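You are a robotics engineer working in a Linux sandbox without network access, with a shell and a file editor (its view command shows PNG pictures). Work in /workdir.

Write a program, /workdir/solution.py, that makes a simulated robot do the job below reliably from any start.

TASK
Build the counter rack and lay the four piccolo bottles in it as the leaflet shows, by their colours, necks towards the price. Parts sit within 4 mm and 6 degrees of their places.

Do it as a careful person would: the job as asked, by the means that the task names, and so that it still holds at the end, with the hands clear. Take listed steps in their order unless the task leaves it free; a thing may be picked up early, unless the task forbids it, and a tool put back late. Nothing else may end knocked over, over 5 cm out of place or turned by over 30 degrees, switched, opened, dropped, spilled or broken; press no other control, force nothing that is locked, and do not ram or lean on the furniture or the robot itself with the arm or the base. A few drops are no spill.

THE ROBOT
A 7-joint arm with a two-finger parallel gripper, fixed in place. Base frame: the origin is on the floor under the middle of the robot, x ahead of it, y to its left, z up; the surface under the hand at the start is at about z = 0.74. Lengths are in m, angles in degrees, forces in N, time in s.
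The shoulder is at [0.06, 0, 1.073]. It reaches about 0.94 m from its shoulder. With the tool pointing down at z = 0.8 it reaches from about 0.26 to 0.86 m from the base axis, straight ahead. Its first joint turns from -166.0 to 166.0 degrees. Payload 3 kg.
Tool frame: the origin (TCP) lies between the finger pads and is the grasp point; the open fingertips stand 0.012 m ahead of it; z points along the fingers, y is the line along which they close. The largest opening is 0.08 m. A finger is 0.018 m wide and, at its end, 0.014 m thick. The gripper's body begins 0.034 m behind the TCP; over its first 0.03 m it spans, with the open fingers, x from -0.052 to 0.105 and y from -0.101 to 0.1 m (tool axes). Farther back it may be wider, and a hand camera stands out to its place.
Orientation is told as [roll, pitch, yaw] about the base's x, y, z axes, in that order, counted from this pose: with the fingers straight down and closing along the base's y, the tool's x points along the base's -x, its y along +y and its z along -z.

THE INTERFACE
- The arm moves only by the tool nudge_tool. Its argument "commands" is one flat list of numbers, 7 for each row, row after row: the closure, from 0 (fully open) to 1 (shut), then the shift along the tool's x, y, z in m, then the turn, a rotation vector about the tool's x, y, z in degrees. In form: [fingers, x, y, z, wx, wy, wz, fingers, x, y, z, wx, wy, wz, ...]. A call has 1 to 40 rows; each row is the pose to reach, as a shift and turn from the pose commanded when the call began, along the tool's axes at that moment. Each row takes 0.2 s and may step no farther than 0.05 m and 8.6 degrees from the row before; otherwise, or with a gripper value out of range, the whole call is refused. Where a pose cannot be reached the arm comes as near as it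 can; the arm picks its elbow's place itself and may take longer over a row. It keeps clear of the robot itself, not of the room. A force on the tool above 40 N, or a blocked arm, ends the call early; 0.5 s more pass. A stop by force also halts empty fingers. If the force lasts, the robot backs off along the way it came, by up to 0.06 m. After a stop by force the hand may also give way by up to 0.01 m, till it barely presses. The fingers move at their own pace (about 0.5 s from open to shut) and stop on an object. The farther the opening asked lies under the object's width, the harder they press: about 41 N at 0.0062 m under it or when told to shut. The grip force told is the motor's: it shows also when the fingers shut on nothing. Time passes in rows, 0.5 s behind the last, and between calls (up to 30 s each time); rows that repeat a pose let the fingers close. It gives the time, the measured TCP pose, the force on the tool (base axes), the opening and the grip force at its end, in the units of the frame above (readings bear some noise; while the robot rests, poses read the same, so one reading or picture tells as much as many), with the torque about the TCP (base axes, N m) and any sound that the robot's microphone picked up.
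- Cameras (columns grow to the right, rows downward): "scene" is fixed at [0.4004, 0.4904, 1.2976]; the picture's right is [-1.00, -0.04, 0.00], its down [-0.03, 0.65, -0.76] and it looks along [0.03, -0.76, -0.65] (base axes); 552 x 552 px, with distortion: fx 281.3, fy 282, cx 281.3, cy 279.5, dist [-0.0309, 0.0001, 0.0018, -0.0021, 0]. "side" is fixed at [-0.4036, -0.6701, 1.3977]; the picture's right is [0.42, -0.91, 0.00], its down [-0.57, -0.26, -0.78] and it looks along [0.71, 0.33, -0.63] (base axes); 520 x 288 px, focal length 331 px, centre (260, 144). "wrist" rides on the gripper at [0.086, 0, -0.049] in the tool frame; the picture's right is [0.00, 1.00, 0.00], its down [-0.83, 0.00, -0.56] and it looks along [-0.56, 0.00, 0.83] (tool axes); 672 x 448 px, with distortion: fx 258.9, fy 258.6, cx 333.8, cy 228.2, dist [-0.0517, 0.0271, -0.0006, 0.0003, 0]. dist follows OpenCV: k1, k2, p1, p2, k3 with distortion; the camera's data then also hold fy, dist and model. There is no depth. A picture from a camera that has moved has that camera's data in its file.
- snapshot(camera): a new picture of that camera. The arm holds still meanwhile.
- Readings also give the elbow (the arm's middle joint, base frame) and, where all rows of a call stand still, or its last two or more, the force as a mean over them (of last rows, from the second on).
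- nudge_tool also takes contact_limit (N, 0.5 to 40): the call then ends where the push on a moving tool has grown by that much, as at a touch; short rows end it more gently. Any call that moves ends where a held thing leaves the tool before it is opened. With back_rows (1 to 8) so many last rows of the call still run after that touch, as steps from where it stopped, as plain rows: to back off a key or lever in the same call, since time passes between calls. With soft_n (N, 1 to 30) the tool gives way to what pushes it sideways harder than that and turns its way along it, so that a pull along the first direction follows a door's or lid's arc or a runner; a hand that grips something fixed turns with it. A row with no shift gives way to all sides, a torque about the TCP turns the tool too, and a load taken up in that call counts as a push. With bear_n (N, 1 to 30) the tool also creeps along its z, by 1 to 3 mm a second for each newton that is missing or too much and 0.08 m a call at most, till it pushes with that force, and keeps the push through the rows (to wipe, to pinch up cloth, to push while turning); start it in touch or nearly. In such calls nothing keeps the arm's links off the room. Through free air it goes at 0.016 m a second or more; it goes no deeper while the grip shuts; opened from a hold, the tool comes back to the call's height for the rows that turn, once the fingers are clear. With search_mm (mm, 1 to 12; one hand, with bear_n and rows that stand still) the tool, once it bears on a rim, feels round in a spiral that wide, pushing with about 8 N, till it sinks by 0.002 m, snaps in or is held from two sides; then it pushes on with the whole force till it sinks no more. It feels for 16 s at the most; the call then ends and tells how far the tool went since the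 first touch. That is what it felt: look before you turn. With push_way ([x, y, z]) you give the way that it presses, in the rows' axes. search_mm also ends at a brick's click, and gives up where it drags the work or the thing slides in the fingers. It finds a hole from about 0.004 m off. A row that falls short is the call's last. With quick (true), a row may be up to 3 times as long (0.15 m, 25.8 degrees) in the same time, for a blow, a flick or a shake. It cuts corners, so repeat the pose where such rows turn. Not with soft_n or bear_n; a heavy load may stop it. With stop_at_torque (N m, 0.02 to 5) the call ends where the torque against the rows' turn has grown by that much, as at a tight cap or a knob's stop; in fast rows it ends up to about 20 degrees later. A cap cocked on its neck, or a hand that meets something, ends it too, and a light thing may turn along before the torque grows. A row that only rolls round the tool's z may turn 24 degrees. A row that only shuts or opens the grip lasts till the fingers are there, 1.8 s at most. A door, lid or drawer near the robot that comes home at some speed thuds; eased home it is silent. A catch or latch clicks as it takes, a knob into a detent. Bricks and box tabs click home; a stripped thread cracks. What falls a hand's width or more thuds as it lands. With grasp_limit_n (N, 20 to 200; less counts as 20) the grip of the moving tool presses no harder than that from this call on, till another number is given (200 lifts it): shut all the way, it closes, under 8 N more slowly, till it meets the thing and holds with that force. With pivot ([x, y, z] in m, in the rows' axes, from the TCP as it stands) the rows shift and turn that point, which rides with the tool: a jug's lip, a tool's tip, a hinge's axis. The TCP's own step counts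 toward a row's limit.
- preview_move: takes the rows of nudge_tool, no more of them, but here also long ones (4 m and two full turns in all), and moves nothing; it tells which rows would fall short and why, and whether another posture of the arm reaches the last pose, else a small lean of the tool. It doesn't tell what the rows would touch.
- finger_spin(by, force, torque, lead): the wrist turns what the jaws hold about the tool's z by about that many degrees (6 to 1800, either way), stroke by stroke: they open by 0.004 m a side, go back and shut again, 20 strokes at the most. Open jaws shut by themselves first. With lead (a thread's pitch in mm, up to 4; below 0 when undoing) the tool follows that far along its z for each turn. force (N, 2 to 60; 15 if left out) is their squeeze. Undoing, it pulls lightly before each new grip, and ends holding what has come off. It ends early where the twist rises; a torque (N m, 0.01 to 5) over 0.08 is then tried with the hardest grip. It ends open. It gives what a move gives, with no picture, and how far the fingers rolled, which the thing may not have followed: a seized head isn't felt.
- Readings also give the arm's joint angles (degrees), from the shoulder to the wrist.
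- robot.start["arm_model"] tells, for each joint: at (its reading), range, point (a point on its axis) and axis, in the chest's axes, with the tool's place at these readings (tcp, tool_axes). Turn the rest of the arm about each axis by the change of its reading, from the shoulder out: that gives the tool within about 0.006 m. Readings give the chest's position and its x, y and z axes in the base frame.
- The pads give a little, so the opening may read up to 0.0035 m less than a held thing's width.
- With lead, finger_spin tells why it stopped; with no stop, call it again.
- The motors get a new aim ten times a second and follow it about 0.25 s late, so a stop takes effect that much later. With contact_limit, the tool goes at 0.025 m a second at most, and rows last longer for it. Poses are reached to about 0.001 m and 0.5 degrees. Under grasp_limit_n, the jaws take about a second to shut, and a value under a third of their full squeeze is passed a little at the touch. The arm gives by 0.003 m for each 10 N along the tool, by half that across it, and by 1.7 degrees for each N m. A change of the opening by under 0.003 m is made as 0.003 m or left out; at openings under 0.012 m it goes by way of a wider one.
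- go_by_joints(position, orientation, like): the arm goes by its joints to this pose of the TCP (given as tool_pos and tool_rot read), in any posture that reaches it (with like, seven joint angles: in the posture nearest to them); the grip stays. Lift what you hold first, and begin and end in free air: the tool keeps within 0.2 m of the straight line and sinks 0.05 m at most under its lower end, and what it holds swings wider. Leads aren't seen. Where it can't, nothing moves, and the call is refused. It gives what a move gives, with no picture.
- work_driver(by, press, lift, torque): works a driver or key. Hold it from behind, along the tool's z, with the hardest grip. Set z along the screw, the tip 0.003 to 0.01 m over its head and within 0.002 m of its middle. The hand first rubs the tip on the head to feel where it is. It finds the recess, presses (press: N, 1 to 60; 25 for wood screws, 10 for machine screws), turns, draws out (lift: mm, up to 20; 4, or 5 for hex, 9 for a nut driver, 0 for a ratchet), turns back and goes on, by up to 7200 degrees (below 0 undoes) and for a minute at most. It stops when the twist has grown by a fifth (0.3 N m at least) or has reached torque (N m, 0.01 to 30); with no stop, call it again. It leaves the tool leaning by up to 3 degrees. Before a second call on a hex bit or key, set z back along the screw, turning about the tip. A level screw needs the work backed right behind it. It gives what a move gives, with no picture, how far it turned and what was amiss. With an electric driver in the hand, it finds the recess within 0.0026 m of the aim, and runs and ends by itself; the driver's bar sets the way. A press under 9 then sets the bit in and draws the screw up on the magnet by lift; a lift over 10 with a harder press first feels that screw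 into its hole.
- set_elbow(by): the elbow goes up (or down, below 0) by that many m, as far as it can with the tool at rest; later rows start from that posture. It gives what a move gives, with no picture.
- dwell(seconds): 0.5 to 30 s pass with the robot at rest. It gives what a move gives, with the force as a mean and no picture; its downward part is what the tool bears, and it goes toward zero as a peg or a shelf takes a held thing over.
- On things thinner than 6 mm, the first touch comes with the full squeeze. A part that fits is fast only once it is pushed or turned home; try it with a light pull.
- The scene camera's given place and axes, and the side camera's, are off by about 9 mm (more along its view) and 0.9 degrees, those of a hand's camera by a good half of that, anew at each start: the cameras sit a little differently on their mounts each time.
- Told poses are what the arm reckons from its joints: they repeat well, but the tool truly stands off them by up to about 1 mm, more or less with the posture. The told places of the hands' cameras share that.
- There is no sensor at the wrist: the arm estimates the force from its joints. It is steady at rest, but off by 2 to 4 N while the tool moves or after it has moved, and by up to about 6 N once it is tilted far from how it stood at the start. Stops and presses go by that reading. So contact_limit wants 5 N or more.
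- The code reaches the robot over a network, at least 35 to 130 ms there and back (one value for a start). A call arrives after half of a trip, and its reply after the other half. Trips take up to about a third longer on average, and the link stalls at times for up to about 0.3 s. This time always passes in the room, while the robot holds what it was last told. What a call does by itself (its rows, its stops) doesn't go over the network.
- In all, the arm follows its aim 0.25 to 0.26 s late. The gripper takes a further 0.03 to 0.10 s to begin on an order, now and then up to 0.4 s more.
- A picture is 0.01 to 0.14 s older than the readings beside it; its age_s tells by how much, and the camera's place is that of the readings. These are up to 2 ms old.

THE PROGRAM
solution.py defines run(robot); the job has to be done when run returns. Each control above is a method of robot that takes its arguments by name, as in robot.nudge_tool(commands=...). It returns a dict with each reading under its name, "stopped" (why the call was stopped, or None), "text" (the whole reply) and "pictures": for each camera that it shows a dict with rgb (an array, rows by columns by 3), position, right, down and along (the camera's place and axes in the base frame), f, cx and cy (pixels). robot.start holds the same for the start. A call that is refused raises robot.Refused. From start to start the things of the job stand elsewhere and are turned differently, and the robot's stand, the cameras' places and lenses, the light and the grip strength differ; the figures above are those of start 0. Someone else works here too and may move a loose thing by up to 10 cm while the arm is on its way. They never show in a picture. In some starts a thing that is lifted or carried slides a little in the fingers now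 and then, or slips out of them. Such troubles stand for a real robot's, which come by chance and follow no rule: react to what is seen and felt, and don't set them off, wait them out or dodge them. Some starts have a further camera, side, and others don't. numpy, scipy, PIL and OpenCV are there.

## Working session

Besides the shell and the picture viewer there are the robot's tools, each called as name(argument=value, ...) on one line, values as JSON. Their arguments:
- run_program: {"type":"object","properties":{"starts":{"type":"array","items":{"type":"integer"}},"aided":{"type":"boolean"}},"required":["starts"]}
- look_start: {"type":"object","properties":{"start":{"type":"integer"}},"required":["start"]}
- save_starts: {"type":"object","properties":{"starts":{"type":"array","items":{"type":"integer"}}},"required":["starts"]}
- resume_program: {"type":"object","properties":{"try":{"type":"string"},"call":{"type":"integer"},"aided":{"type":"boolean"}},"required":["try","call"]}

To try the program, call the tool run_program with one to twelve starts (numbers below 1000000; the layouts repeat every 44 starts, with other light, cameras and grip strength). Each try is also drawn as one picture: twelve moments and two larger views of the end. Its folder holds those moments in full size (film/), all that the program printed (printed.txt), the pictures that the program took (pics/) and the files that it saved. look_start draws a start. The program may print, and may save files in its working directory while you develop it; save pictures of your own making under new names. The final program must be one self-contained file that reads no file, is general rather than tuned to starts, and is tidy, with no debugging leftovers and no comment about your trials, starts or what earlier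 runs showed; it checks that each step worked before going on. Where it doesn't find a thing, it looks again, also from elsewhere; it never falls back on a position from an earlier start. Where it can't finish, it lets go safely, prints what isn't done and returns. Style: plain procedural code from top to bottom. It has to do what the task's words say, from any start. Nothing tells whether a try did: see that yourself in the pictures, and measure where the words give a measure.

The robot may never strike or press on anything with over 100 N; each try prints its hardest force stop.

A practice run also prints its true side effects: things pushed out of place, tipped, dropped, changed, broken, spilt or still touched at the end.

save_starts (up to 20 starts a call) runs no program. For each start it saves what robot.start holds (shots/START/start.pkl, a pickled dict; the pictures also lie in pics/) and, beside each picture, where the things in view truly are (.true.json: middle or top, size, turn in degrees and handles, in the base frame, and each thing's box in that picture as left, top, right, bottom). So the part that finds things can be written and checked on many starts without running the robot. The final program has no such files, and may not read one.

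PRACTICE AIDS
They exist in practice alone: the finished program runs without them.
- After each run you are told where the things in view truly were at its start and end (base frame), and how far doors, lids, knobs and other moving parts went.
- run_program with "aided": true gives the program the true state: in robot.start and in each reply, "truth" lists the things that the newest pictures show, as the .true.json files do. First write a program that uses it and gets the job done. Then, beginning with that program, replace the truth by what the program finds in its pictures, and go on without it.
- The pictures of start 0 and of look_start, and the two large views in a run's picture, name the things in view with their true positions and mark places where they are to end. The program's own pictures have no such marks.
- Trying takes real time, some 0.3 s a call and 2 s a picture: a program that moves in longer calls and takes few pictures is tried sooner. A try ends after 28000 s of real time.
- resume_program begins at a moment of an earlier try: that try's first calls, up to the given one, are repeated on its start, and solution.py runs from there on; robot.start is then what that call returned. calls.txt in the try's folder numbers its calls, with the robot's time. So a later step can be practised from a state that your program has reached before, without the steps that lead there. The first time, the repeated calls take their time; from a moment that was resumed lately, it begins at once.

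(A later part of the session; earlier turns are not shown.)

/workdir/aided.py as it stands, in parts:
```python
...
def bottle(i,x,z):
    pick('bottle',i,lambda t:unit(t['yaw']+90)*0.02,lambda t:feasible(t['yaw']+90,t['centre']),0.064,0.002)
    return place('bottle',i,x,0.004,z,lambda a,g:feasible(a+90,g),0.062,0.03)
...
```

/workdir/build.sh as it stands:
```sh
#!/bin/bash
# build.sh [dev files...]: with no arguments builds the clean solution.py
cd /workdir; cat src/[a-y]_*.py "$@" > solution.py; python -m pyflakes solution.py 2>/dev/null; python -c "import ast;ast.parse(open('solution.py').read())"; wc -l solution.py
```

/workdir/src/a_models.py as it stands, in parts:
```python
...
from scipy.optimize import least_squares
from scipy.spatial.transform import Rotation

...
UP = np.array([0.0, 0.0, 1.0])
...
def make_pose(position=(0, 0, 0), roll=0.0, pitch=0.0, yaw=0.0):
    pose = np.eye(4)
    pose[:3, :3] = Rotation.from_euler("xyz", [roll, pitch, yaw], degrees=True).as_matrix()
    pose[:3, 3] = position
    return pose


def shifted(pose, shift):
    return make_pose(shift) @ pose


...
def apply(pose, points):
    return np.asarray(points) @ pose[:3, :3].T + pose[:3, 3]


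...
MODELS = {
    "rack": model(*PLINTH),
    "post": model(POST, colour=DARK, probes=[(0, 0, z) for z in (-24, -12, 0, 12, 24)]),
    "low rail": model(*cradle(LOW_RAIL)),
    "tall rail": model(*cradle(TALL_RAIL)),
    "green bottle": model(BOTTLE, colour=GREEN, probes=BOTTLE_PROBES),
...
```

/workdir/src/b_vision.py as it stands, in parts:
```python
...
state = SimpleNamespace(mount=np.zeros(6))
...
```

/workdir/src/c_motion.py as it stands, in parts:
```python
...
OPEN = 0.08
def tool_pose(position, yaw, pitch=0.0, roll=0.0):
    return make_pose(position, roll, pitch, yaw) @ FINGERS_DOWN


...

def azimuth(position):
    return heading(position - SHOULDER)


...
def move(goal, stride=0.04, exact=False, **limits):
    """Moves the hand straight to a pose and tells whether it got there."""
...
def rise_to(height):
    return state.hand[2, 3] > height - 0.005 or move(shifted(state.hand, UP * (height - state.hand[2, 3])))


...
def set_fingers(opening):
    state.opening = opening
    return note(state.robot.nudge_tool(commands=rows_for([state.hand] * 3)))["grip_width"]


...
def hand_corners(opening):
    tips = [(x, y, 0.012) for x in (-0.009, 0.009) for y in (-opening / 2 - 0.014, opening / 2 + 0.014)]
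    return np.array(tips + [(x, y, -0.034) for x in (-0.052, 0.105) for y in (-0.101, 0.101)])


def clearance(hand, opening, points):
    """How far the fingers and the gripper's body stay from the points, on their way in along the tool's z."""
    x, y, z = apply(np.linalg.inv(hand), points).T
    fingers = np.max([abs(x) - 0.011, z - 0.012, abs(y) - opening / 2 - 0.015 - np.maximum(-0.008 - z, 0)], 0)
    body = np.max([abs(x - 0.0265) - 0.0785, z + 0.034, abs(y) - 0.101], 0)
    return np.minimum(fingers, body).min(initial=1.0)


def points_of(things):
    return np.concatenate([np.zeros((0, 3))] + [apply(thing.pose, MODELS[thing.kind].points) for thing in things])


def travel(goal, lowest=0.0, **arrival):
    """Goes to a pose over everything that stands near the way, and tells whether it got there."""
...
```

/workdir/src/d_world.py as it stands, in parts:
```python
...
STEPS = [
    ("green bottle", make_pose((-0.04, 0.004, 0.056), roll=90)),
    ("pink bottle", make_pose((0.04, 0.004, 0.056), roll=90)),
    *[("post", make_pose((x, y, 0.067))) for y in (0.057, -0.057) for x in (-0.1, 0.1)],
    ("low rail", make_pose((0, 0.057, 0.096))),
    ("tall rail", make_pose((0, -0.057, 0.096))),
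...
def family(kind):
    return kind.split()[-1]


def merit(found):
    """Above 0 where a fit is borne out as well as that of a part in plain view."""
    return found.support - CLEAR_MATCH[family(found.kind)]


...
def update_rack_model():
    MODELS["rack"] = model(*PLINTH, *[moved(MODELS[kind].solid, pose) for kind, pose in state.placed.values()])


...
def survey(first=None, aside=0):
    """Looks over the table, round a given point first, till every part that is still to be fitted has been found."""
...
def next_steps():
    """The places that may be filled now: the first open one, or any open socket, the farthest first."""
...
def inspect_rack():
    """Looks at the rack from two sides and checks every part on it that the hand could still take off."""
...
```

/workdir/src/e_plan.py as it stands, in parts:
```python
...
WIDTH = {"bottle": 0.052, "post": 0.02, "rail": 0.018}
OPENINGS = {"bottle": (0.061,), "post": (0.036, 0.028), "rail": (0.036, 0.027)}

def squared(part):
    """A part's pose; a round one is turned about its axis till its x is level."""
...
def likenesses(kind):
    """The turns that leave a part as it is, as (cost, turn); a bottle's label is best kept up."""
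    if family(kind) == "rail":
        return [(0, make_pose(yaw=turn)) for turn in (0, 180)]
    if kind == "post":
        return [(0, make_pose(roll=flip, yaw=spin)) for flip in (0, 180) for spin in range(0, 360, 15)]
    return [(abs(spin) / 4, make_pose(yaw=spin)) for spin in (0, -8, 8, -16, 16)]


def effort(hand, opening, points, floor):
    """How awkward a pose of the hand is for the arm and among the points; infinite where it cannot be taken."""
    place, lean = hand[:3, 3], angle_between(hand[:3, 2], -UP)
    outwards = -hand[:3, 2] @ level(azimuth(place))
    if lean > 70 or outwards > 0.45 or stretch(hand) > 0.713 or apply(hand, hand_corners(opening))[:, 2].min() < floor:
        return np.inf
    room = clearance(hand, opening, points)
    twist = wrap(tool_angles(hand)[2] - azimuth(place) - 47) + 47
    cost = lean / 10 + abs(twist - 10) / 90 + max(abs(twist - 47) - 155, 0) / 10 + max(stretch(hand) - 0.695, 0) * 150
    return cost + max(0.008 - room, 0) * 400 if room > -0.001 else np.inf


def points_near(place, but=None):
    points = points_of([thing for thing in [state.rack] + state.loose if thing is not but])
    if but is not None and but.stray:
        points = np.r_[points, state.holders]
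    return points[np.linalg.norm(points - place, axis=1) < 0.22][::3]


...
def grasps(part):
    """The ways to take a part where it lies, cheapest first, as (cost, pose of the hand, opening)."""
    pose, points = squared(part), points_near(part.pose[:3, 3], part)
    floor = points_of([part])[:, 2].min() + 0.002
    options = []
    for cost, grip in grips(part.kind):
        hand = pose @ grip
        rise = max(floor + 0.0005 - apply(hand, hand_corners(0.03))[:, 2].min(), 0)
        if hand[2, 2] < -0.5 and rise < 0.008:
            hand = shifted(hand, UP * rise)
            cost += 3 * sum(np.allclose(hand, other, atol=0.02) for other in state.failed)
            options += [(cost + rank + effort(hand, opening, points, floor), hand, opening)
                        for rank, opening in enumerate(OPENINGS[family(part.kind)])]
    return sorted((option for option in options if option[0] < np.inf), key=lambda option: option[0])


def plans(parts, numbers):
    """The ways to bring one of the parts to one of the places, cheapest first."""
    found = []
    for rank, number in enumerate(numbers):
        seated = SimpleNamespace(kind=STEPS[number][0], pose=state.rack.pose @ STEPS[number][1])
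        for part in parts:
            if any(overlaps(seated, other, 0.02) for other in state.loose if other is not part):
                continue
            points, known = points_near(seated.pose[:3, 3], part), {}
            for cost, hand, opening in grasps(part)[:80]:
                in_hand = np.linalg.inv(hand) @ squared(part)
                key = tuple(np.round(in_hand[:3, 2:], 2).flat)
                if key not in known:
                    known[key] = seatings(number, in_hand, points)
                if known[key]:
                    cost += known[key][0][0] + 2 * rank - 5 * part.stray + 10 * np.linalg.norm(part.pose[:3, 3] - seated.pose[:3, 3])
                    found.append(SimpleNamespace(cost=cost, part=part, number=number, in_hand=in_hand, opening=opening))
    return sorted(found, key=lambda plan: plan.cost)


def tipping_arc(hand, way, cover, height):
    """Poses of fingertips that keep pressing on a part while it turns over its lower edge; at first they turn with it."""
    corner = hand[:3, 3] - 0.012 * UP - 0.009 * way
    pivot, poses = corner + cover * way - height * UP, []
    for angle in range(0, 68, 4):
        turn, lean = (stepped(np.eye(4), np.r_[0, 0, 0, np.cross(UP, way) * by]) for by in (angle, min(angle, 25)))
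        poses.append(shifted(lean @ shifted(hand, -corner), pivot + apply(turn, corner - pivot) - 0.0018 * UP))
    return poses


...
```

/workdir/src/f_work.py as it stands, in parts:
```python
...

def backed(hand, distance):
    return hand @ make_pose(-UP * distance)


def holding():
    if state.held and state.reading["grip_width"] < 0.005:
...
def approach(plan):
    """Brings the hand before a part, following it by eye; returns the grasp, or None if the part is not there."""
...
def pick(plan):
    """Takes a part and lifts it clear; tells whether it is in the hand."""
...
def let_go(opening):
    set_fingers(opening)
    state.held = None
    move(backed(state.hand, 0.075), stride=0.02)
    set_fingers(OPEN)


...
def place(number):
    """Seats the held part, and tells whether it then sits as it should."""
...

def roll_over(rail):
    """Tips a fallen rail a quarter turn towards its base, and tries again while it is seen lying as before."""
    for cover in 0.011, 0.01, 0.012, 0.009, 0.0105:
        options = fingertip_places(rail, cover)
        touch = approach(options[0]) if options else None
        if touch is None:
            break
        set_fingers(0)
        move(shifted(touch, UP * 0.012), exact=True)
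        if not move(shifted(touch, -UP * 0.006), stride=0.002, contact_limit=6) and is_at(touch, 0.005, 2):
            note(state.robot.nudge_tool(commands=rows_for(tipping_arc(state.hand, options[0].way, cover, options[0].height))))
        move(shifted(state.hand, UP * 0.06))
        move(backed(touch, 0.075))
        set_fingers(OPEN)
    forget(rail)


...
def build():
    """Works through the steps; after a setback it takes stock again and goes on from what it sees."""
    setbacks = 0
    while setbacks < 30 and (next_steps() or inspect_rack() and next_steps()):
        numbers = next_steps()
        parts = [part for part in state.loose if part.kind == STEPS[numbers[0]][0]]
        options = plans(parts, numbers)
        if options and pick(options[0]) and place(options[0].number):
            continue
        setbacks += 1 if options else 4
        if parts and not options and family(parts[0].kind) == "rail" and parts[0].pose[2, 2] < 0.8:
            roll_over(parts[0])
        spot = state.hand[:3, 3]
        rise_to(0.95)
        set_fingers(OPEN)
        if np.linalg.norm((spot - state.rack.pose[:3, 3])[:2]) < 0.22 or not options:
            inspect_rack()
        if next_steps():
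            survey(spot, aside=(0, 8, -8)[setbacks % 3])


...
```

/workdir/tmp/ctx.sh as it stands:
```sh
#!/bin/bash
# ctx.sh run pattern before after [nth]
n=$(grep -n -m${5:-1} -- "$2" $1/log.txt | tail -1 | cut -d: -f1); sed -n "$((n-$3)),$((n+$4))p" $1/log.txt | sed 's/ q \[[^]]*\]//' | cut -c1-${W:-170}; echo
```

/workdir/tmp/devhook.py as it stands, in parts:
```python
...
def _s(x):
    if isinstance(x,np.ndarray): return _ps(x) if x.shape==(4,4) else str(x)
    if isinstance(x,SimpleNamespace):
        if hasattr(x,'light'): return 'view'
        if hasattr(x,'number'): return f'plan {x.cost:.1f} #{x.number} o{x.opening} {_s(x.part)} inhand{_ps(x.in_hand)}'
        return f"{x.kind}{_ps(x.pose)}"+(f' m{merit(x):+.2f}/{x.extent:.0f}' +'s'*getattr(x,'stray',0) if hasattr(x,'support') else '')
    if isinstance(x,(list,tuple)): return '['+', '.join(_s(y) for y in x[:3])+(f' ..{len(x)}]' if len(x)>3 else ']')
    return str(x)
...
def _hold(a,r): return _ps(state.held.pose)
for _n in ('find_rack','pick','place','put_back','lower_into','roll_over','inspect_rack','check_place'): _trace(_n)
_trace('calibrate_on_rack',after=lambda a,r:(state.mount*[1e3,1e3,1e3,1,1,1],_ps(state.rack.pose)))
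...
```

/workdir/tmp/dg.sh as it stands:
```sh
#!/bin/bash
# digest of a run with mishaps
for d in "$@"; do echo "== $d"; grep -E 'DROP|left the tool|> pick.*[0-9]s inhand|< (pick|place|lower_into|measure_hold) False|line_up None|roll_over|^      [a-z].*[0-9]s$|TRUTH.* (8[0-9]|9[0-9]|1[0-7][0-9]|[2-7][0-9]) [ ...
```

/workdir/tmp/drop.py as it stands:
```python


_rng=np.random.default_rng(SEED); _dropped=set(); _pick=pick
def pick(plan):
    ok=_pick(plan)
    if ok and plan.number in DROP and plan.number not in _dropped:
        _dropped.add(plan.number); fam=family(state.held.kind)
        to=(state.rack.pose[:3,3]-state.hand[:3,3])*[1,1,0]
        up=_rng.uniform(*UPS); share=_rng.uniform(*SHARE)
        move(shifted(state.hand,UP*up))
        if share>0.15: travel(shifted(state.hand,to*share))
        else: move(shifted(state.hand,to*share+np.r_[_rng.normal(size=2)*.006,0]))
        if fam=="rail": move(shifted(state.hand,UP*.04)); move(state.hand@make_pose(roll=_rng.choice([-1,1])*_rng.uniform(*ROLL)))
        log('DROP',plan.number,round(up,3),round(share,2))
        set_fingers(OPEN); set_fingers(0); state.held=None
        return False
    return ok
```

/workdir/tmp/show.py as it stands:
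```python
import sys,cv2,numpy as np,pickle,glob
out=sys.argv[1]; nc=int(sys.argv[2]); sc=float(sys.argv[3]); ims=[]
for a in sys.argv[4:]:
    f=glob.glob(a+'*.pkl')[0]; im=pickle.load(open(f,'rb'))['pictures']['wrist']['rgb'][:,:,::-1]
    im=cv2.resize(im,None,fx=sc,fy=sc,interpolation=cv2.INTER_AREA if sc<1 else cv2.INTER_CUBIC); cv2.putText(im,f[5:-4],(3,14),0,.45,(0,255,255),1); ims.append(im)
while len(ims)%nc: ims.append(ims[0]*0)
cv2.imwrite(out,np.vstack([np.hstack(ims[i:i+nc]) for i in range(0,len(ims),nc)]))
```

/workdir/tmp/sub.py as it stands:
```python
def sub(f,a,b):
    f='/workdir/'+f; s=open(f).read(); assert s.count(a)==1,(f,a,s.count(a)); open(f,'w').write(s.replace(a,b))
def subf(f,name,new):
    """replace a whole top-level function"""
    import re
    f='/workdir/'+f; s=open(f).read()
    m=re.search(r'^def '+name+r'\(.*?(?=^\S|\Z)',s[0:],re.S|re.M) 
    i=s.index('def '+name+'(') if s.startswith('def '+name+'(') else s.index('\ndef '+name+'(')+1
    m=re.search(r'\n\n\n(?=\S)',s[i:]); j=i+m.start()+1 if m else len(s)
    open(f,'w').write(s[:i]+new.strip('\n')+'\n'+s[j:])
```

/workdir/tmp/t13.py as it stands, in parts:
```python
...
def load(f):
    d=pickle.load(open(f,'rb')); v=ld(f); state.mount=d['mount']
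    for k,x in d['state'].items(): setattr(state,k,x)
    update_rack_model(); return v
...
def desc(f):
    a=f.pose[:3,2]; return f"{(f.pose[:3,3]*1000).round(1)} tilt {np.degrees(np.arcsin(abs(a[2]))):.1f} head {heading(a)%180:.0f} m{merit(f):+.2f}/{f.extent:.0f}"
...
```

View /workdir/tmp/a.png

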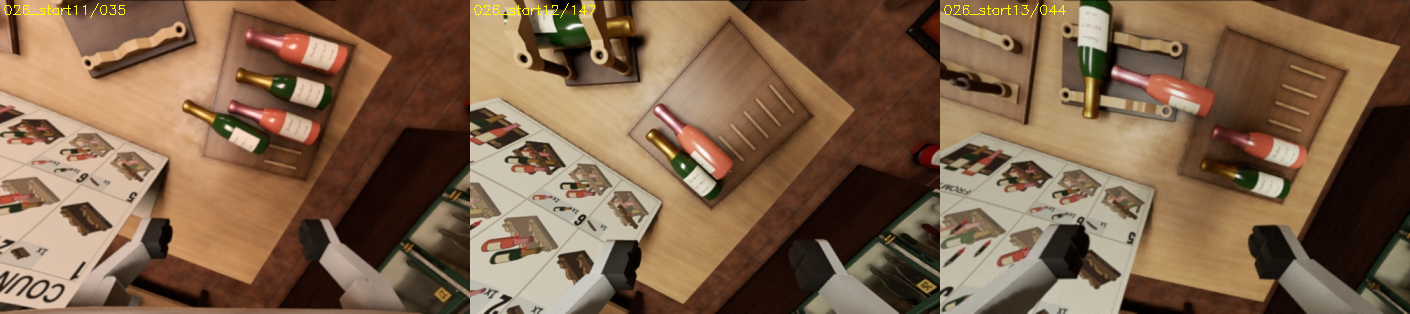

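```bash
cd /workdir; export OMP_NUM_THREADS=1; cat > tmp/t17.py <<'EOF'
from t13 import *
for r,n,k in (('11',35,'green bottle'),('12',147,'pink bottle'),('13',44,'pink bottle')):
    v=load(f'runs/026_start{r}/{n:03d}.pkl'); state.holders=np.zeros((0,3))
    for part in [p for p in state.loose if p.kind==k]:
        pose=squared(part); pts=points_near(pose[:3,3],part); print(r,desc(part),'grasps',len(grasps(part)),'plans',len(plans([part],next_steps())))
        for along,op in ((-.08,.061),(-.065,.061),(-.05,.061),(-.035,.061),(-.02,.061),(-.008,.061),(.05,.036),(.07,.036)):
            row=[]
            for spin in (-32,-24,-16,0,16,24,32):
                row.append(max(clearance(shifted(pose@make_pose(UP*along,yaw=spin)@make_pose(roll=90)@make_pose(yaw=side),0*UP)@make_pose(-UP*back),op,pts) for side in(-90,90) for back in (0,.008))*1000)
            print('   ',along,np.round(row).astype(int))
EOF
python tmp/t17.py
```

```text
11 [110.7 576.  773.2] tilt 0.7 head 146 m+0.19/95 grasps 0 plans 0
    -0.08 [-26 -16 -11   3 -10 -14 -23]
    -0.065 [-26 -16 -10   3  -7 -14 -23]
    -0.05 [-25 -16  -8   1  -9 -14 -23]
    -0.035 [-25 -16 -10   1 -10 -14 -23]
    -0.02 [-26 -16 -11   0 -10 -14 -23]
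    -0.008 [-26 -16 -11  -1 -11 -14 -23]
    0.05 [-28 -19  -9  15  -1 -11 -16]
    0.07 [-29 -20  -9  16   2  -5 -11]
11 [249.  610.6 773.2] tilt 0.4 head 133 m+0.17/89 grasps 0 plans 0
    -0.08 [  0  -5  -7  -9 -10 -13 -21]
    -0.065 [  1  -3  -5  -9 -11 -13 -20]
    -0.05 [  4   0  -4  -7  -9 -12 -20]
    -0.035 [  6   0  -4  -9 -10 -12 -20]
    -0.02 [  5   0  -5  -9 -11 -13 -23]
    -0.008 [  3  -3  -6 -11 -11 -13 -23]
    0.05 [ 25  25  25  25  -2 -13 -23]
    0.07 [ 44  43  37  26  -1  -8 -10]
12 [155.3 669.  770.9] tilt 0.9 head 127 m+0.08/92 grasps 0 plans 0
    -0.08 [-12  -9  -9  -9  -9  -7  -3]
    -0.065 [-12  -8  -8  -8  -8  -7  -4]
    -0.05 [-12 -11 -11 -11 -10  -7  -4]
    -0.035 [-12 -10 -10 -10  -9  -8  -4]
    -0.02 [-12  -9  -9  -9  -9  -7  -4]
    -0.008 [-12 -10 -10 -10  -9  -6  -2]
    0.05 [-10 -10  -6   2   2   3   6]
    0.07 [-10 -10  -8   2   2   3   6]
12 [335.7 446.  878. ] tilt 0.6 head 172 m-0.14/175 grasps 46 plans 46
    -0.08 [ 3 10 24 27 27 27 23]
    -0.065 [ 3 10 14 14 12 12 12]
    -0.05 [ 0  0  0 12  3  1  1]
    -0.035 [-8 -4  0 12  3 -1 -5]
    -0.02 [-6 -5  1 12  3 -1 -5]
    -0.008 [ 2  2  2 12  3  1  1]
    0.05 [-11   0  13  13  13  13  13]
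    0.07 [-11  -7  -7  -1  -4  -6  -6]
13 [193.6 699.3 773.7] tilt 0.3 head 134 m+0.10/95 grasps 24 plans 0
    -0.08 [-25 -16 -10   4   4   7  10]
    -0.065 [-25 -16  -7   3   4   7  10]
    -0.05 [-25 -16 -10   3   4   7  10]
    -0.035 [-25 -16  -9   3   4   7  10]
    -0.02 [-25 -16 -10   3   4   7  10]
    -0.008 [-25 -16 -10   3   4   7  10]
    0.05 [-20 -13  -4  14  19  19  20]
    0.07 [-14  -8   0  14   4   1   1]
13 [312.7 505.6 776. ] tilt 1.5 head 133 m+0.05/103 grasps 0 plans 0
    -0.08 [-7 -4  1 23 17 12 11]
    -0.065 [ 0  5  8 15 16  5 -1]
    -0.05 [-4 -1  2  6  6  5 -6]
    -0.035 [-9 -9 -9 -7  1 -1 -6]
    -0.02 [-11 -11 -11  -7   0   0  -6]
    -0.008 [-11 -11 -11  -6   1   0 -11]
    0.05 [-11  -9  -5   4   4   5  -6]
    0.07 [-22 -18 -12   0  -7  -9 -11]
```

```bash
cd /workdir/tmp; cat > ed.py <<'EOF'
from sub import *
sub('src/e_plan.py','"bottle": (0.061,)','"bottle": (0.061, 0.057)')
subf('src/e_plan.py','grips','''
def grip_on_round(along, spin, side, lean):
    """The hand across a round part: how far along its axis and round it, which way round, and leaning how much."""
    return make_pose(UP * along, yaw=spin) @ make_pose(roll=90) @ make_pose(yaw=side) @ make_pose(pitch=lean)


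def grips(kind):
    """The ways to hold a part, as (cost, pose of the hand in the part's frame)."""
    if family(kind) == "rail":
        height = 0.017 if kind == "low rail" else 0.023
        return [(abs(along) * 40, tool_pose((along, 0, height), side, lean))
                for along, side, lean in product((0, -0.01, 0.01, -0.066, 0.066), (0, 180), (0, -15, 15))]
    if kind == "post":
        leans = (-90, -80, -70, -55, -45, -40, -32, -24, 24, 32, 40, 45, 55, 70, 80, 90)
        return [(0, grip_on_round(-0.017 * np.sign(lean * side), spin, side, lean))
                for spin, side, lean in product(range(0, 360, 15), (-90, 90), leans)]
    ways = product((-0.02, -0.035, -0.008, -0.05), range(-24, 25, 8), (-90, 90), (0, -8, 8), (0, 0.006))
    return [(abs(along + 0.02) * 100 + shallow * 600, backed(grip_on_round(along, spin, side, lean), shallow))
            for along, spin, side, lean, shallow in ways]
''')
sub('src/e_plan.py','for spin in (0, -8, 8, -16, 16)]','for spin in range(-24, 25, 8)]')
sub('src/e_plan.py','''def effort(hand, opening, points, floor):
    """How awkward a pose of the hand is for the arm and among the points; infinite where it cannot be taken."""''','''def effort(hand, opening, points, floor, brush=0.001):
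    """How awkward a pose of the hand is; infinite where it is out of reach or more than brushes the points."""''')
sub('src/e_plan.py','''    return cost + max(0.008 - room, 0) * 400 if room > -0.001 else np.inf''','''    return cost + max(0.008 - room, 0) * 400 + max(-room, 0) * 3000 if room > -brush else np.inf''')
sub('src/e_plan.py','''effort(hand, opening, points, floor), hand, opening)
''','''effort(hand, opening, points, floor, 0.003), hand, opening)
''')
sub('src/e_plan.py','grasps(part)[:80]','grasps(part)[:160]')
sub('src/f_work.py','''def backed(hand, distance):
    return hand @ make_pose(-UP * distance)


''','')
sub('src/c_motion.py','def azimuth(','''def backed(hand, distance):
    return hand @ make_pose(-UP * distance)


def azimuth(''')
sub('src/e_plan.py','def tipping_arc(','''def drags(bottle):
    """The ways to draw a hemmed-in bottle by its neck to where there is more room, best first."""
    pose, points, own = squared(bottle), points_near(bottle.pose[:3, 3], bottle), points_of([bottle])[::8]
    others, floor, options = KDTree(np.r_[points, [UP * 2]]), own[:, 2].min() + 0.002, []
    body = MODELS[bottle.kind].points[::8, 2] < 0
    for aside, ahead in product((0, -0.03, 0.03, -0.055, 0.055), (0, 0.04, 0.09, 0.13, -0.04)):
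        shift = (pose[:3, 0] * aside + pose[:3, 2] * ahead) * [1, 1, 0]
        gaps = np.array([others.query(own + shift * share + 0.006 * UP)[0] for share in np.linspace(0, 1, 7)])
        gain = min(gaps[-1, body].min(), 0.025) - gaps[0, body].min()
        outwards = np.linalg.norm(pose[:3, 3] + shift - state.rack.pose[:3, 3]) - np.linalg.norm(pose[:3, 3] - state.rack.pose[:3, 3])
        if gain < 0.004 or gaps.min() < min(gaps[0].min() - 0.001, 0.004):
            continue
        for along, spin, side in product((0.052, 0.066), (0, -16, 16), (-90, 90)):
            hand = pose @ grip_on_round(along, spin, side, 0)
            cost = effort(hand, 0.035, points, floor) + effort(shifted(hand, shift), 0.035, points, floor)
            cost += 20 * np.linalg.norm(shift) + 40 * max(outwards, 0) - 500 * gain
            options.append(SimpleNamespace(cost=cost, part=bottle, shift=shift, in_hand=np.linalg.inv(hand) @ pose))
    return sorted((option for option in options if option.cost < np.inf), key=lambda option: option.cost)


def tipping_arc(''')
sub('src/a_models.py','from scipy.spatial.transform','from scipy.spatial import KDTree\nfrom scipy.spatial.transform')
sub('src/f_work.py','def roll_over(','''def draw_clear(bottles):
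    """Takes one of the bottles by its neck and draws it away from what it lies against."""
    plan = min((option for bottle in bottles for option in drags(bottle)), key=lambda option: option.cost, default=None)
    grasp = approach(plan) if plan else None
    if grasp is None:
        return
    set_fingers(0.035)
    if move(grasp, stride=0.005, contact_limit=12) and abs(set_fingers(0) - 0.026) < 0.004:
        raised = shifted(state.hand, 0.008 * UP)
        move(raised, stride=0.004)
        move(shifted(raised, plan.shift), stride=0.005, contact_limit=12)
        plan.part.pose = shifted(plan.part.pose, state.hand[:3, 3] - raised[:3, 3])
        move(shifted(state.hand, -0.008 * UP), stride=0.002, contact_limit=8)
    let_go(0.035)


def roll_over(''')
sub('src/f_work.py','''        if parts and not options and family(parts[0].kind) == "rail" and parts[0].pose[2, 2] < 0.8:
            roll_over(parts[0])
''','''        if parts and not options and family(parts[0].kind) == "bottle":
            draw_clear(parts)
        if parts and not options and family(parts[0].kind) == "rail" and parts[0].pose[2, 2] < 0.8:
            roll_over(parts[0])
''')
sub('tmp/devhook.py',"'roll_over',","'roll_over','draw_clear',")
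sub('tmp/devhook.py',"        if hasattr(x,'number')","        if not hasattr(x,'kind') and not hasattr(x,'number'): return 'opt'\n        if hasattr(x,'number')")
sub('tmp/drop.py',"set_fingers(OPEN); set_fingers(0); state.held=None","set_fingers(.062 if fam=='bottle' else OPEN); state.held=None")
EOF
python ed.py; cd ..; export OMP_NUM_THREADS=1; cat > tmp/t17.py <<'EOF'
from t13 import *
for r,n,k in (('11',35,'green bottle'),('12',147,'pink bottle'),('13',44,'pink bottle')):
    v=load(f'runs/026_start{r}/{n:03d}.pkl'); state.holders=np.zeros((0,3))
    for part in [p for p in state.loose if p.kind==k and merit(p)>-.1]:
        t=time.time(); P=plans([part],next_steps()); t=time.time()-t
        print(r,desc(part),'plans',len(P),[round(p.cost,1) for p in P[:1]],round(t,1)); t=time.time()
        D=drags(part); print('   drags',len(D),[(round(d.cost,1),(d.shift@squared(part)[:3,:3]*1000).round()) for d in D[:1]],round(time.time()-t,1))
EOF
python tmp/t17.py
```

```text
11 [110.7 576.  773.2] tilt 0.7 head 146 m+0.19/95 plans 87 [np.float64(11.2)] 0.2
   drags 4 [(np.float64(2.4), array([ -0.,  -2., 130.]))] 0.2
11 [249.  610.6 773.2] tilt 0.4 head 133 m+0.17/89 plans 24 [np.float64(23.6)] 0.1
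   drags 80 [(np.float64(-8.7), array([30., -0., 40.]))] 0.2
12 [155.3 669.  770.9] tilt 0.9 head 127 m+0.08/92 plans 0 [] 0.0
   drags 40 [(np.float64(-7.3), array([-30.,  -0.,  -0.]))] 0.1
13 [193.6 699.3 773.7] tilt 0.3 head 134 m+0.10/95 plans 0 [] 0.0
   drags 0 [] 0.1
13 [312.7 505.6 776. ] tilt 1.5 head 133 m+0.05/103 plans 160 [np.float64(9.5)] 0.2
   drags 1 [(np.float64(9.5), array([-30.,   1., -40.]))] 0.1
```

```bash
cd /workdir/tmp; cat > ed.py <<'EOF'
from sub import *
subf('src/e_plan.py','grasps','''
def grasps(part, brush):
    """The ways to take a part where it lies, cheapest first, as (cost, pose of the hand, opening).

    Every grasp that failed there makes the next one ask for more room and prefer another way.
    """
    pose, points = squared(part), points_near(part.pose[:3, 3], part)
    floor = points_of([part])[:, 2].min() + 0.002
    failed = [hand for hand in state.failed if np.linalg.norm(hand[:3, 3] - pose[:3, 3]) < 0.04]
    options = []
    for cost, grip in grips(part.kind):
        hand = pose @ grip
        rise = max(floor + 0.0005 - apply(hand, hand_corners(0.03))[:, 2].min(), 0)
        if hand[2, 2] < -0.5 and rise < 0.008:
            hand = shifted(hand, UP * rise)
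            cost += sum(1 + 3 * np.allclose(hand, other, atol=0.02) for other in failed)
            options += [(cost + rank + effort(hand, opening, points, floor, brush - 0.0015 * len(failed)), hand, opening)
                        for rank, opening in enumerate(OPENINGS[family(part.kind)])]
    return sorted((option for option in options if option[0] < np.inf), key=lambda option: option[0])
''')
sub('src/e_plan.py','def plans(parts, numbers):','def plans(parts, numbers, brush):')
sub('src/e_plan.py','grasps(part)[:160]','grasps(part, brush)[:160]')
sub('src/f_work.py','''    grasp = approach(plan) if plan else None
    if grasp is None:
        return
''','''    grasp = approach(plan) if plan else None
    if grasp is None:
        return plan is not None
''')
sub('src/f_work.py','''    let_go(0.035)
''','''    let_go(0.035)
    return True
''')
sub('src/f_work.py','''    """Takes one of the bottles by its neck and draws it away from what it lies against."""''','''    """Draws one of the bottles by its neck away from what it lies against; tells whether there was a way to try."""''')
subf('src/f_work.py','build','''
def rearrange(parts):
    """Tries to bring a part that cannot be taken into a better position; tells whether there was a way to try."""
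    if parts and family(parts[0].kind) == "rail" and parts[0].pose[2, 2] < 0.8:
        roll_over(parts[0])
        return True
    return draw_clear([part for part in parts if family(part.kind) == "bottle"])


def build():
    """Works through the steps; after a setback it takes stock again and goes on from what it sees."""
    setbacks = 0
    while setbacks < 32 and (next_steps() or inspect_rack() and next_steps()):
        numbers = next_steps()
        parts = [part for part in state.loose if part.kind == STEPS[numbers[0]][0]]
        options = plans(parts, numbers, 0.001)
        if not options and not rearrange(parts):
            options = plans(parts, numbers, 0.005)
        if options and pick(options[0]) and place(options[0].number):
            continue
        setbacks += 1 if options else 4
        spot = state.hand[:3, 3]
        rise_to(0.95)
        set_fingers(OPEN)
        if np.linalg.norm((spot - state.rack.pose[:3, 3])[:2]) < 0.22 or not options:
            inspect_rack()
        if next_steps():
            survey(spot, aside=(0, 8, -8)[setbacks % 3])
''')
EOF
python ed.py; cd ..; cat > tmp/restore.py <<'EOF'


_find=find_everything
def find_everything():
    import glob
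    d=_pickle.loads(bytes.fromhex(RESTORE)); state.mount,state.lens=d['mount'],d['lens']
    for k,x in d['state'].items(): setattr(state,k,x)
    state.failed=[]; state.refuted=[]; state.opening=min(state.reading['grip_width'],OPEN)
    update_rack_model(); survey(); return True
EOF
cat > tmp/mkrestore.py <<'EOF'
import sys,pickle
d=pickle.load(open(sys.argv[1],'rb')); st=d['state']
for x in st['loose']+[st['rack']]:
    if hasattr(x,'matches'): del x.matches
st['refuted']=[]; st['failed']=[]
open('/workdir/tmp/rest_data.py','w').write('\nRESTORE="'+pickle.dumps({k:d[k] for k in('mount','lens','state')}).hex()+'"\n')
EOF
python tmp/mkrestore.py runs/026_start12/147.pkl; ./build.sh tmp/devhook.py tmp/restore.py tmp/rest_data.py; tail -3 runs/026_start12/calls.txt
```

```text
1337 solution.py
583 796.3 s nudge_tool
584 799.3 s nudge_tool
585 799.4 s snapshot
```

resume_program(try="026_start12", call=584, aided=true)

```text
start 12: the program crashed; ended at 799 s after 0 calls; force stops 1, the hardest at 40 N; side effects: none; picture: runs/027_start12/film.png
truly, at the start (base frame, m): rack plinth middle [0.303, 0.403, 0.767], turned -97.0 degrees; rack post middle [0.58, 0.321, 0.798], turned -55.0 degrees; rack post middle [0.614, 0.272, 0.798], turned -55.0 degrees; rack post middle [0.648, 0.222, 0.798], turned -55.0 degrees; rack post middle [0.683, 0.173, 0.798], turned -55.0 degrees; low cradle rail middle [0.557, 0.195, 0.762], turned -55.0 degrees; tall cradle rail middle [0.484, 0.144, 0.768], turned -55.0 degrees; piccolo bottle middle [0.061, 0.631, 0.775], turned 36.0 degrees; piccolo bottle middle [0.001, 0.588, 0.775], turned 36.0 degrees; piccolo bottle middle [0.122, 0.674, 0.775], turned 36.0 degrees; piccolo bottle middle [0.182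, 0.717, 0.775], turned 36.0 degrees; parts board middle [0.091, 0.65, 0.747], turned -54.0 degrees
truly, at the end (base frame, m): rack plinth middle [0.303, 0.403, 0.767], turned -97.0 degrees; rack post middle [0.372, 0.495, 0.807], turned -50.0 degrees; rack post middle [0.259, 0.509, 0.807], turned -14.0 degrees; rack post middle [0.347, 0.297, 0.807], turned -8.0 degrees; rack post middle [0.234, 0.31, 0.807], turned -18.0 degrees; low cradle rail middle [0.359, 0.396, 0.849], turned 83.0 degrees; tall cradle rail middle [0.247, 0.41, 0.855], turned 83.0 degrees; piccolo bottle middle [0.312, 0.442, 0.796], turned -97.0 degrees; piccolo bottle middle [0.304, 0.362, 0.796], turned -97.0 degrees; piccolo bottle middle [0.155, 0.668, 0.775], turned 74.0 degrees; piccolo bottle middle [0.182, 0.717, 0.775], turned 36.0 degrees; parts board middle [0.092, 0.65, 0.747], turned -54.0 degrees; leaflet middle [0.474, 0.728, 0.873], turned -46.0 degrees
placed 0 pics 0 cpu 1 
Traceback (most recent call last):
  File "solution.py", line 1308, in run
    try: _run(_Spy(robot))
         ~~~~^^^^^^^^^^^^^
  File "solution.py", line 1236, in run
    state.lens = np.linalg.inv(state.hand) @ told_pose(robot.start["pictures"]["wrist"])
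                                                       ~~~~~~~~~~~~~~~~~~~~~~~^^^^^^^^^
KeyError: 'wrist'
```

```bash
cd /workdir; cat >> tmp/restore.py <<'EOF'
_run2=run
def run(robot):
    robot.start.setdefault('pictures',{})['wrist']=robot.snapshot(camera='wrist')['pictures']['wrist']; _run2(robot)
EOF
./build.sh tmp/devhook.py tmp/restore.py tmp/rest_data.py
```

```text
1340 solution.py
```

resume_program(try="026_start12", call=584, aided=true)

```text
start 12: the program ran to its end; ended at 922 s after 86 calls; force stops 0; side effects: none; picture: runs/028_start12/film.png
truly, at the start (base frame, m): rack plinth middle [0.303, 0.403, 0.767], turned -97.0 degrees; rack post middle [0.58, 0.321, 0.798], turned -55.0 degrees; rack post middle [0.614, 0.272, 0.798], turned -55.0 degrees; rack post middle [0.648, 0.222, 0.798], turned -55.0 degrees; rack post middle [0.683, 0.173, 0.798], turned -55.0 degrees; low cradle rail middle [0.557, 0.195, 0.762], turned -55.0 degrees; tall cradle rail middle [0.484, 0.144, 0.768], turned -55.0 degrees; piccolo bottle middle [0.061, 0.631, 0.775], turned 36.0 degrees; piccolo bottle middle [0.001, 0.588, 0.775], turned 36.0 degrees; piccolo bottle middle [0.122, 0.674, 0.775], turned 36.0 degrees; piccolo bottle middle [0.182, 0.717, 0.775], turned 36.0 degrees; parts board middle [0.091, 0.65, 0.747], turned -54.0 degrees
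truly, at the end (base frame, m): rack plinth middle [0.303, 0.403, 0.767], turned -97.0 degrees; rack post middle [0.372, 0.495, 0.807], turned -50.0 degrees; rack post middle [0.258, 0.509, 0.807], turned -14.0 degrees; rack post middle [0.347, 0.297, 0.807], turned -8.0 degrees; rack post middle [0.234, 0.31, 0.807], turned -18.0 degrees; low cradle rail middle [0.359, 0.396, 0.849], turned 83.0 degrees; tall cradle rail middle [0.247, 0.41, 0.855], turned 83.0 degrees; piccolo bottle middle [0.312, 0.442, 0.796], turned -97.0 degrees; piccolo bottle middle [0.304, 0.362, 0.796], turned -97.0 degrees; piccolo bottle middle [0.314, 0.442, 0.876], turned 83.0 degrees; piccolo bottle middle [0.303, 0.362, 0.876], turned -97.0 degrees; parts board middle [0.549, 0.19, 0.754], turned -55.0 degrees; leaflet middle [0.474, 0.728, 0.873], turned -46.0 degrees
placed 10 pics 21 cpu 13 err 0 2 0 0 1 1 1 1 2 1
```

```bash
cd /workdir; grep -E 'draw_clear|< pick|< place|plans \[\]|STOP' runs/028_start12/log.txt | sed 's/ q \[[^]]*\]//' | cut -c1-150; python tmp/show.py tmp/a.png 2 0.7 runs/028_start12/020 runs/028_start12/021
```

```text
 < plans []  
 > draw_clear [pink bottle(155.7 669.1 770.9 | 91.0 0.1 36.0) m+0.07/88]
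 < draw_clear True cpu0.5 
 < pick True cpu0.8 
 < place True cpu1.9 
 < pick True cpu0.4 
 < place True cpu2.1 
```

View /workdir/tmp/a.png

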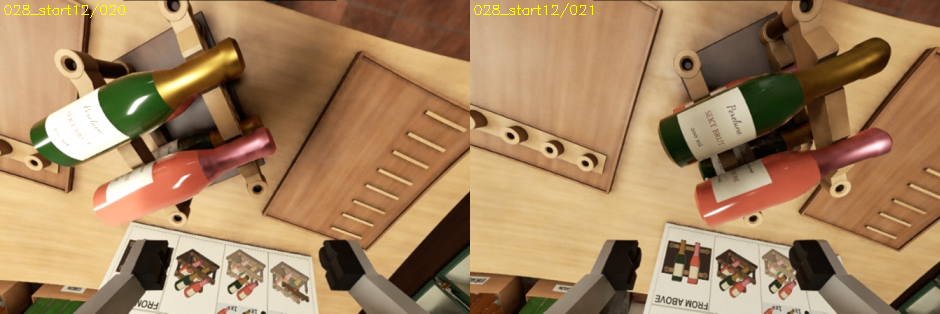

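```bash
cd /workdir; cat > tmp/cfg.py <<'EOF'

SEED=int(time.time()*1000)%100000 if (time:=__import__('time')) else 0
DROP={0,1,8,9}; UPS=(.0,.05); SHARE=(0,1.1); ROLL=(0,1)
FPICK={0,1,3,6,7,8}; FPLACE={0,1,4,6,9}
EOF
python - <<'EOF'
s=open('/workdir/tmp/drop.py').read()
s=s.replace("if share>0.15: travel(shifted(state.hand,to*share))","""if share>0.15:
            top=points_of([state.rack])[:,2].max()+.045+up/2
            rise_to(top); move(shifted(state.hand,to*share))""")
open('/workdir/tmp/drop.py','w').write(s)
EOF
./build.sh tmp/devhook.py tmp/cfg.py tmp/drop.py
```

```text
1349 solution.py
```

run_program(starts=[11,13,15,17], aided=true)

```text
start 11: the program ran to its end; ended at 1484 s after 583 calls; force stops 1, the hardest at 40 N; side effects: none; picture: runs/029_start11/film.png
truly, at the start (base frame, m): rack plinth middle [0.364, 0.344, 0.767], turned -3.0 degrees; rack post middle [0.619, 0.243, 0.798], turned -36.0 degrees; rack post middle [0.668, 0.208, 0.798], turned -36.0 degrees; rack post middle [0.716, 0.172, 0.798], turned -36.0 degrees; rack post middle [0.765, 0.137, 0.798], turned -36.0 degrees; low cradle rail middle [0.611, 0.092, 0.762], turned -42.0 degrees; tall cradle rail middle [0.586, 0.045, 0.768], turned -36.0 degrees; piccolo bottle middle [0.11, 0.577, 0.775], turned 56.0 degrees; piccolo bottle middle [0.068, 0.516, 0.775], turned 56.0 degrees; piccolo bottle middle [0.151, 0.638, 0.775], turned 56.0 degrees; piccolo bottle middle [0.193, 0.699, 0.775], turned 56.0 degrees; parts board middle [0.131, 0.605, 0.747], turned -34.0 degrees
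truly, at the end (base frame, m): rack plinth middle [0.364, 0.344, 0.767], turned -3.0 degrees; rack post middle [0.467, 0.395, 0.807], turned -39.0 degrees; rack post middle [0.461, 0.284, 0.808], turned -14.0 degrees; rack post middle [0.259, 0.286, 0.809], turned 8.0 degrees; rack post middle [0.267, 0.407, 0.807], turned -17.0 degrees; low cradle rail middle [0.367, 0.401, 0.849], turned -3.0 degrees; tall cradle rail middle [0.363, 0.293, 0.856], turned -3.0 degrees; piccolo bottle middle [0.11, 0.577, 0.775], turned 56.0 degrees; piccolo bottle middle [0.232, 0.345, 0.787], turned -138.0 degrees; piccolo bottle middle [0.404, 0.346, 0.796], turned -3.0 degrees; piccolo bottle middle [0.324, 0.35, 0.796], turned -3.0 degrees; parts board middle [0.633, 0.109, 0.754], turned -36.0 degrees
Not done: step 5, a post.
Not done: step 6, a post.
Not done: step 8, a tall rail.
Not done: step 9, a pink bottle.
Not done: step 10, a green bottle.
placed 5 pics 179 cpu 842 err 0 0 1 1 7 2 0 6 80 80

start 13: the program ran to its end; ended at 245 s after 163 calls; force stops 0; side effects: none; picture: runs/029_start13/film.png
truly, at the start (base frame, m): rack plinth middle [0.369, 0.439, 0.767], turned 141.0 degrees; rack post middle [0.6, 0.342, 0.798], turned -48.0 degrees; rack post middle [0.64, 0.297, 0.798], turned -48.0 degrees; rack post middle [0.68, 0.253, 0.798], turned -48.0 degrees; rack post middle [0.72, 0.208, 0.798], turned -48.0 degrees; low cradle rail middle [0.593, 0.215, 0.762], turned -48.0 degrees; tall cradle rail middle [0.526, 0.155, 0.768], turned -48.0 degrees; piccolo bottle middle [0.141, 0.647, 0.775], turned 44.0 degrees; piccolo bottle middle [0.088, 0.596, 0.775], turned 44.0 degrees; piccolo bottle middle [0.195, 0.698, 0.775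], turned 44.0 degrees; piccolo bottle middle [0.248, 0.749, 0.775], turned 44.0 degrees; parts board middle [0.168, 0.67, 0.747], turned -46.0 degrees
truly, at the end (base frame, m): rack plinth middle [0.369, 0.439, 0.767], turned 141.0 degrees; rack post middle [0.6, 0.342, 0.798], turned -48.0 degrees; rack post middle [0.64, 0.297, 0.798], turned -48.0 degrees; rack post middle [0.68, 0.253, 0.798], turned -48.0 degrees; rack post middle [0.72, 0.208, 0.798], turned -48.0 degrees; low cradle rail middle [0.593, 0.215, 0.762], turned -48.0 degrees; tall cradle rail middle [0.526, 0.155, 0.768], turned -48.0 degrees; piccolo bottle middle [0.398, 0.411, 0.796], turned 141.0 degrees; piccolo bottle middle [0.374, 0.469, 0.807], turned 55.0 degrees; piccolo bottle middle [0.195, 0.698, 0.775], turned 44.0 degrees; piccolo bottle middle [0.248, 0.749, 0.775], turned 44.0 degrees; leaflet middle [0.652, 0.595, 0.873], turned -48.0 degrees; parts board middle [0.586, 0.208, 0.754], turned -48.0 degrees
Not done: step 2, a pink bottle.
Not done: step 3, a post.
Not done: step 4, a post.
Not done: step 5, a post.
Not done: step 6, a post.
Not done: step 7, a low rail.
Not done: step 8, a tall rail.
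Not done: step 9, a pink bottle.
Not done: step 10, a green bottle.
placed 1 pics 51 cpu 47 err 1 41 99 99 99 99 99 99 80 79

start 15: the program ran to its end; ended at 847 s after 450 calls; force stops 0; side effects: cr piccolo on the floor; picture: runs/029_start15/film.png
truly, at the start (base frame, m): rack plinth middle [0.374, 0.396, 0.767], turned 125.0 degrees; rack post middle [0.614, 0.265, 0.798], turned -50.0 degrees; rack post middle [0.653, 0.219, 0.798], turned -50.0 degrees; rack post middle [0.692, 0.173, 0.798], turned -50.0 degrees; rack post middle [0.731, 0.128, 0.798], turned -50.0 degrees; low cradle rail middle [0.604, 0.138, 0.762], turned -50.0 degrees; tall cradle rail middle [0.535, 0.08, 0.768], turned -50.0 degrees; piccolo bottle middle [0.11, 0.574, 0.775], turned 53.0 degrees; piccolo bottle middle [0.066, 0.514, 0.775], turned 53.0 degrees; piccolo bottle middle [0.154, 0.633, 0.775], turned 53.0 degrees; piccolo bottle middle [0.198, 0.693, 0.775], turned 53.0 degrees; parts board middle [0.596, 0.132, 0.754], turned -50.0 degrees
truly, at the end (base frame, m): rack plinth middle [0.374, 0.396, 0.767], turned 125.0 degrees; rack post middle [0.362, 0.51, 0.807], turned 5.0 degrees; rack post middle [0.478, 0.348, 0.807], turned -34.0 degrees; rack post middle [0.27, 0.445, 0.807], turned 46.0 degrees; rack post middle [0.385, 0.282, 0.807], turned 20.0 degrees; low cradle rail middle [0.328, 0.364, 0.849], turned 125.0 degrees; tall cradle rail middle [0.421, 0.429, 0.855], turned 125.0 degrees; piccolo bottle middle [0.116, 0.575, 0.775], turned 68.0 degrees; piccolo bottle middle [-0.02, 0.349, 0.026], turned -144.0 degrees; piccolo bottle middle [0.348, 0.427, 0.796], turned 125.0 degrees; piccolo bottle middle [0.395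, 0.362, 0.796], turned 125.0 degrees; filter sheet middle [0.963, -0.15, 0.81], turned -45.0 degrees; parts board middle [0.596, 0.132, 0.754], turned -50.0 degrees; filter sheet middle [0.99, -0.177, 0.81], turned -45.0 degrees; filter sheet middle [1.017, -0.204, 0.81], turned -45.0 degrees
Not done: step 9, a pink bottle.
Not done: step 10, a green bottle.
placed 8 pics 119 cpu 320 err 2 1 1 0 1 1 1 0 80 80

start 17: the program ran to its end; ended at 572 s after 409 calls; force stops 0; side effects: none; picture: runs/029_start17/film.png
truly, at the start (base frame, m): rack plinth middle [0.319, 0.401, 0.767], turned -15.0 degrees; rack post middle [0.589, 0.31, 0.798], turned -50.0 degrees; rack post middle [0.627, 0.264, 0.798], turned -50.0 degrees; rack post middle [0.666, 0.218, 0.798], turned -50.0 degrees; rack post middle [0.704, 0.172, 0.798], turned -50.0 degrees; low cradle rail middle [0.577, 0.184, 0.762], turned -50.0 degrees; tall cradle rail middle [0.508, 0.126, 0.768], turned -50.0 degrees; piccolo bottle middle [0.054, 0.638, 0.775], turned 48.0 degrees; piccolo bottle middle [0.004, 0.583, 0.775], turned 48.0 degrees; piccolo bottle middle [0.103, 0.693, 0.775], turned 48.0 degrees; piccolo bottle middle [0.153, 0.747, 0.775], turned 48.0 degrees; parts board middle [0.57, 0.177, 0.754], turned -50.0 degrees
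truly, at the end (base frame, m): rack plinth middle [0.319, 0.4, 0.767], turned -15.0 degrees; rack post middle [0.431, 0.429, 0.807], turned -66.0 degrees; rack post middle [0.4, 0.316, 0.808], turned -29.0 degrees; rack post middle [0.238, 0.482, 0.807], turned 78.0 degrees; rack post middle [0.207, 0.369, 0.808], turned -7.0 degrees; low cradle rail middle [0.334, 0.455, 0.849], turned -16.0 degrees; tall cradle rail middle [0.303, 0.337, 0.855], turned -15.0 degrees; piccolo bottle middle [0.36, 0.394, 0.876], turned 164.0 degrees; piccolo bottle middle [0.283, 0.417, 0.876], turned -14.0 degrees; piccolo bottle middle [0.359, 0.392, 0.796], turned -15.0 degrees; piccolo bottle middle [0.282, 0.414, 0.796], turned -15.0 degrees; leaflet middle [0.508, 0.7, 0.873], turned -37.0 degrees; parts board middle [0.57, 0.177, 0.754], turned -50.0 degrees
placed 10 pics 96 cpu 59 err 1 2 1 1 2 3 0 8 3 1
```

```bash
cd /workdir; export OMP_NUM_THREADS=1; N=22 tmp/dg.sh runs/029_start11 | cut -c1-110; N=8 tmp/dg.sh runs/029_start13; grep -n '< survey' runs/029_start13/log.txt | tail -1 | cut -d: -f1 | while read n; do sed -n "$((n+1)),$((n+10))p" runs/029_start13/log.txt | grep bottle | cut -c1-100; done; W=170 tmp/ctx.sh runs/029_start11 'passed its limit' 4 1; for s in 11 13; do grep -n -A6 '> inspect_rack' runs/029_start$s/log.txt | grep pic | tail -1; done
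```

```text
== runs/029_start11
 > find_rack [45, 0, -45 ..7]
 < find_rack True 
 DROP 0 0.038 0.35
  [44] the force on the tool passed its limit at 40 N (the readings are from after the stop); the commanded po
 < pick False 
 DROP 1 0.004 0.51
  TRUTH piccolo bottle [0.21, 0.4, 0.776] 43.0 93 126
 DROP 8 0.032 0.29
  TRUTH piccolo bottle [0.232, 0.345, 0.787] -139.0 77 60
      tall rail(360.4 274.0 836.3 | -10.4 0.1 177.1) m+0.07/796s
      pink bottle(232.5 344.6 788.1 | 75.6 -0.6 47.5) m-0.01/297s
 > pick plan -2.6 #7 o0.036 tall rail(360.4 274.0 836.3 | -10.4 0.1 177.1) m+0.07/796s inhand(-0.0 -0.0 23.0 |
 < place False 
      pink bottle(231.9 344.0 788.2 | 75.8 -0.6 47.3) m+0.09/96s
      post(625.0 511.4 782.3 | 106.3 -1.1 30.7) m-0.08/67s
      post(259.4 285.8 809.9 | 11.8 -3.9 -0.4) m-0.10/158s
 < plans []  
      pink bottle(232.0 343.8 787.7 | 75.5 -0.6 47.7) m+0.03/120s
      post(259.0 284.6 809.8 | 11.9 -4.0 -0.5) m-0.16/45s
 < plans []  
      pink bottle(232.5 343.8 788.3 | 75.9 0.5 47.4) m-0.04/319s
 < plans []  
== runs/029_start13
 > find_rack [45, 0, -45 ..7]
 < find_rack True 
 DROP 0 0.001 0.98
 DROP 1 0.019 0.99
  TRUTH piccolo bottle [0.374, 0.469, 0.807] 55.0 74 43
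      pink bottle(204.5 682.4 767.3 | 97.5 -0.1 41.4) m+0.01/183s
 < plans []  
      pink bottle(204.5 682.4 767.3 | 97.5 -0.1 41.4) m+0.01/183s
      green bottle(247.6 750.1 774.6 | 90.0 0.1 43.5) m+0.18/88
      pink bottle(195.1 699.1 774.3 | 89.7 0.0 43.7) m+0.14/89
      pink bottle(204.5 682.4 767.3 | 97.5 -0.1 41.4) m+0.01/183s
 placed 0 green bottle (-39.8 3.4 56.8 | 90.3 0.2 -0.3)
  TRUTH leaflet [0.634, 0.566, 0.873] -44.0 0 5
  [42] pic 12
  < best_fit green bottle(405.7 615.7 766.5 | 89.7 0.0 17.9) m+0.09/180  
  [43] t 84.8 3  [0.3985, 0.6338, 0.8427] [-0.1, -0.7, 108.6] F [-1.2, 2.8, 0.1] w 0.0605  
  [44] t 86.0 2  [0.3988, 0.6333, 0.8066] [-0.2, 0.1, 107.7] F [-2.3, 1.6, -0.3] w 0.0605 STOP stopped in row 2: the force on the tool passed its limit at 40 N (the readi
  [45] t 88.3 10 {'contact_limit': 12} [0.399, 0.6357, 0.7802] [-0.8, -0.1, 107.8] F [-2.5, 1.0, 1.7] w 0.0605 STOP stopped in row 8: the force on the tool changed by as 

1877-  [559] pic 168
537-  [160] pic 50
```

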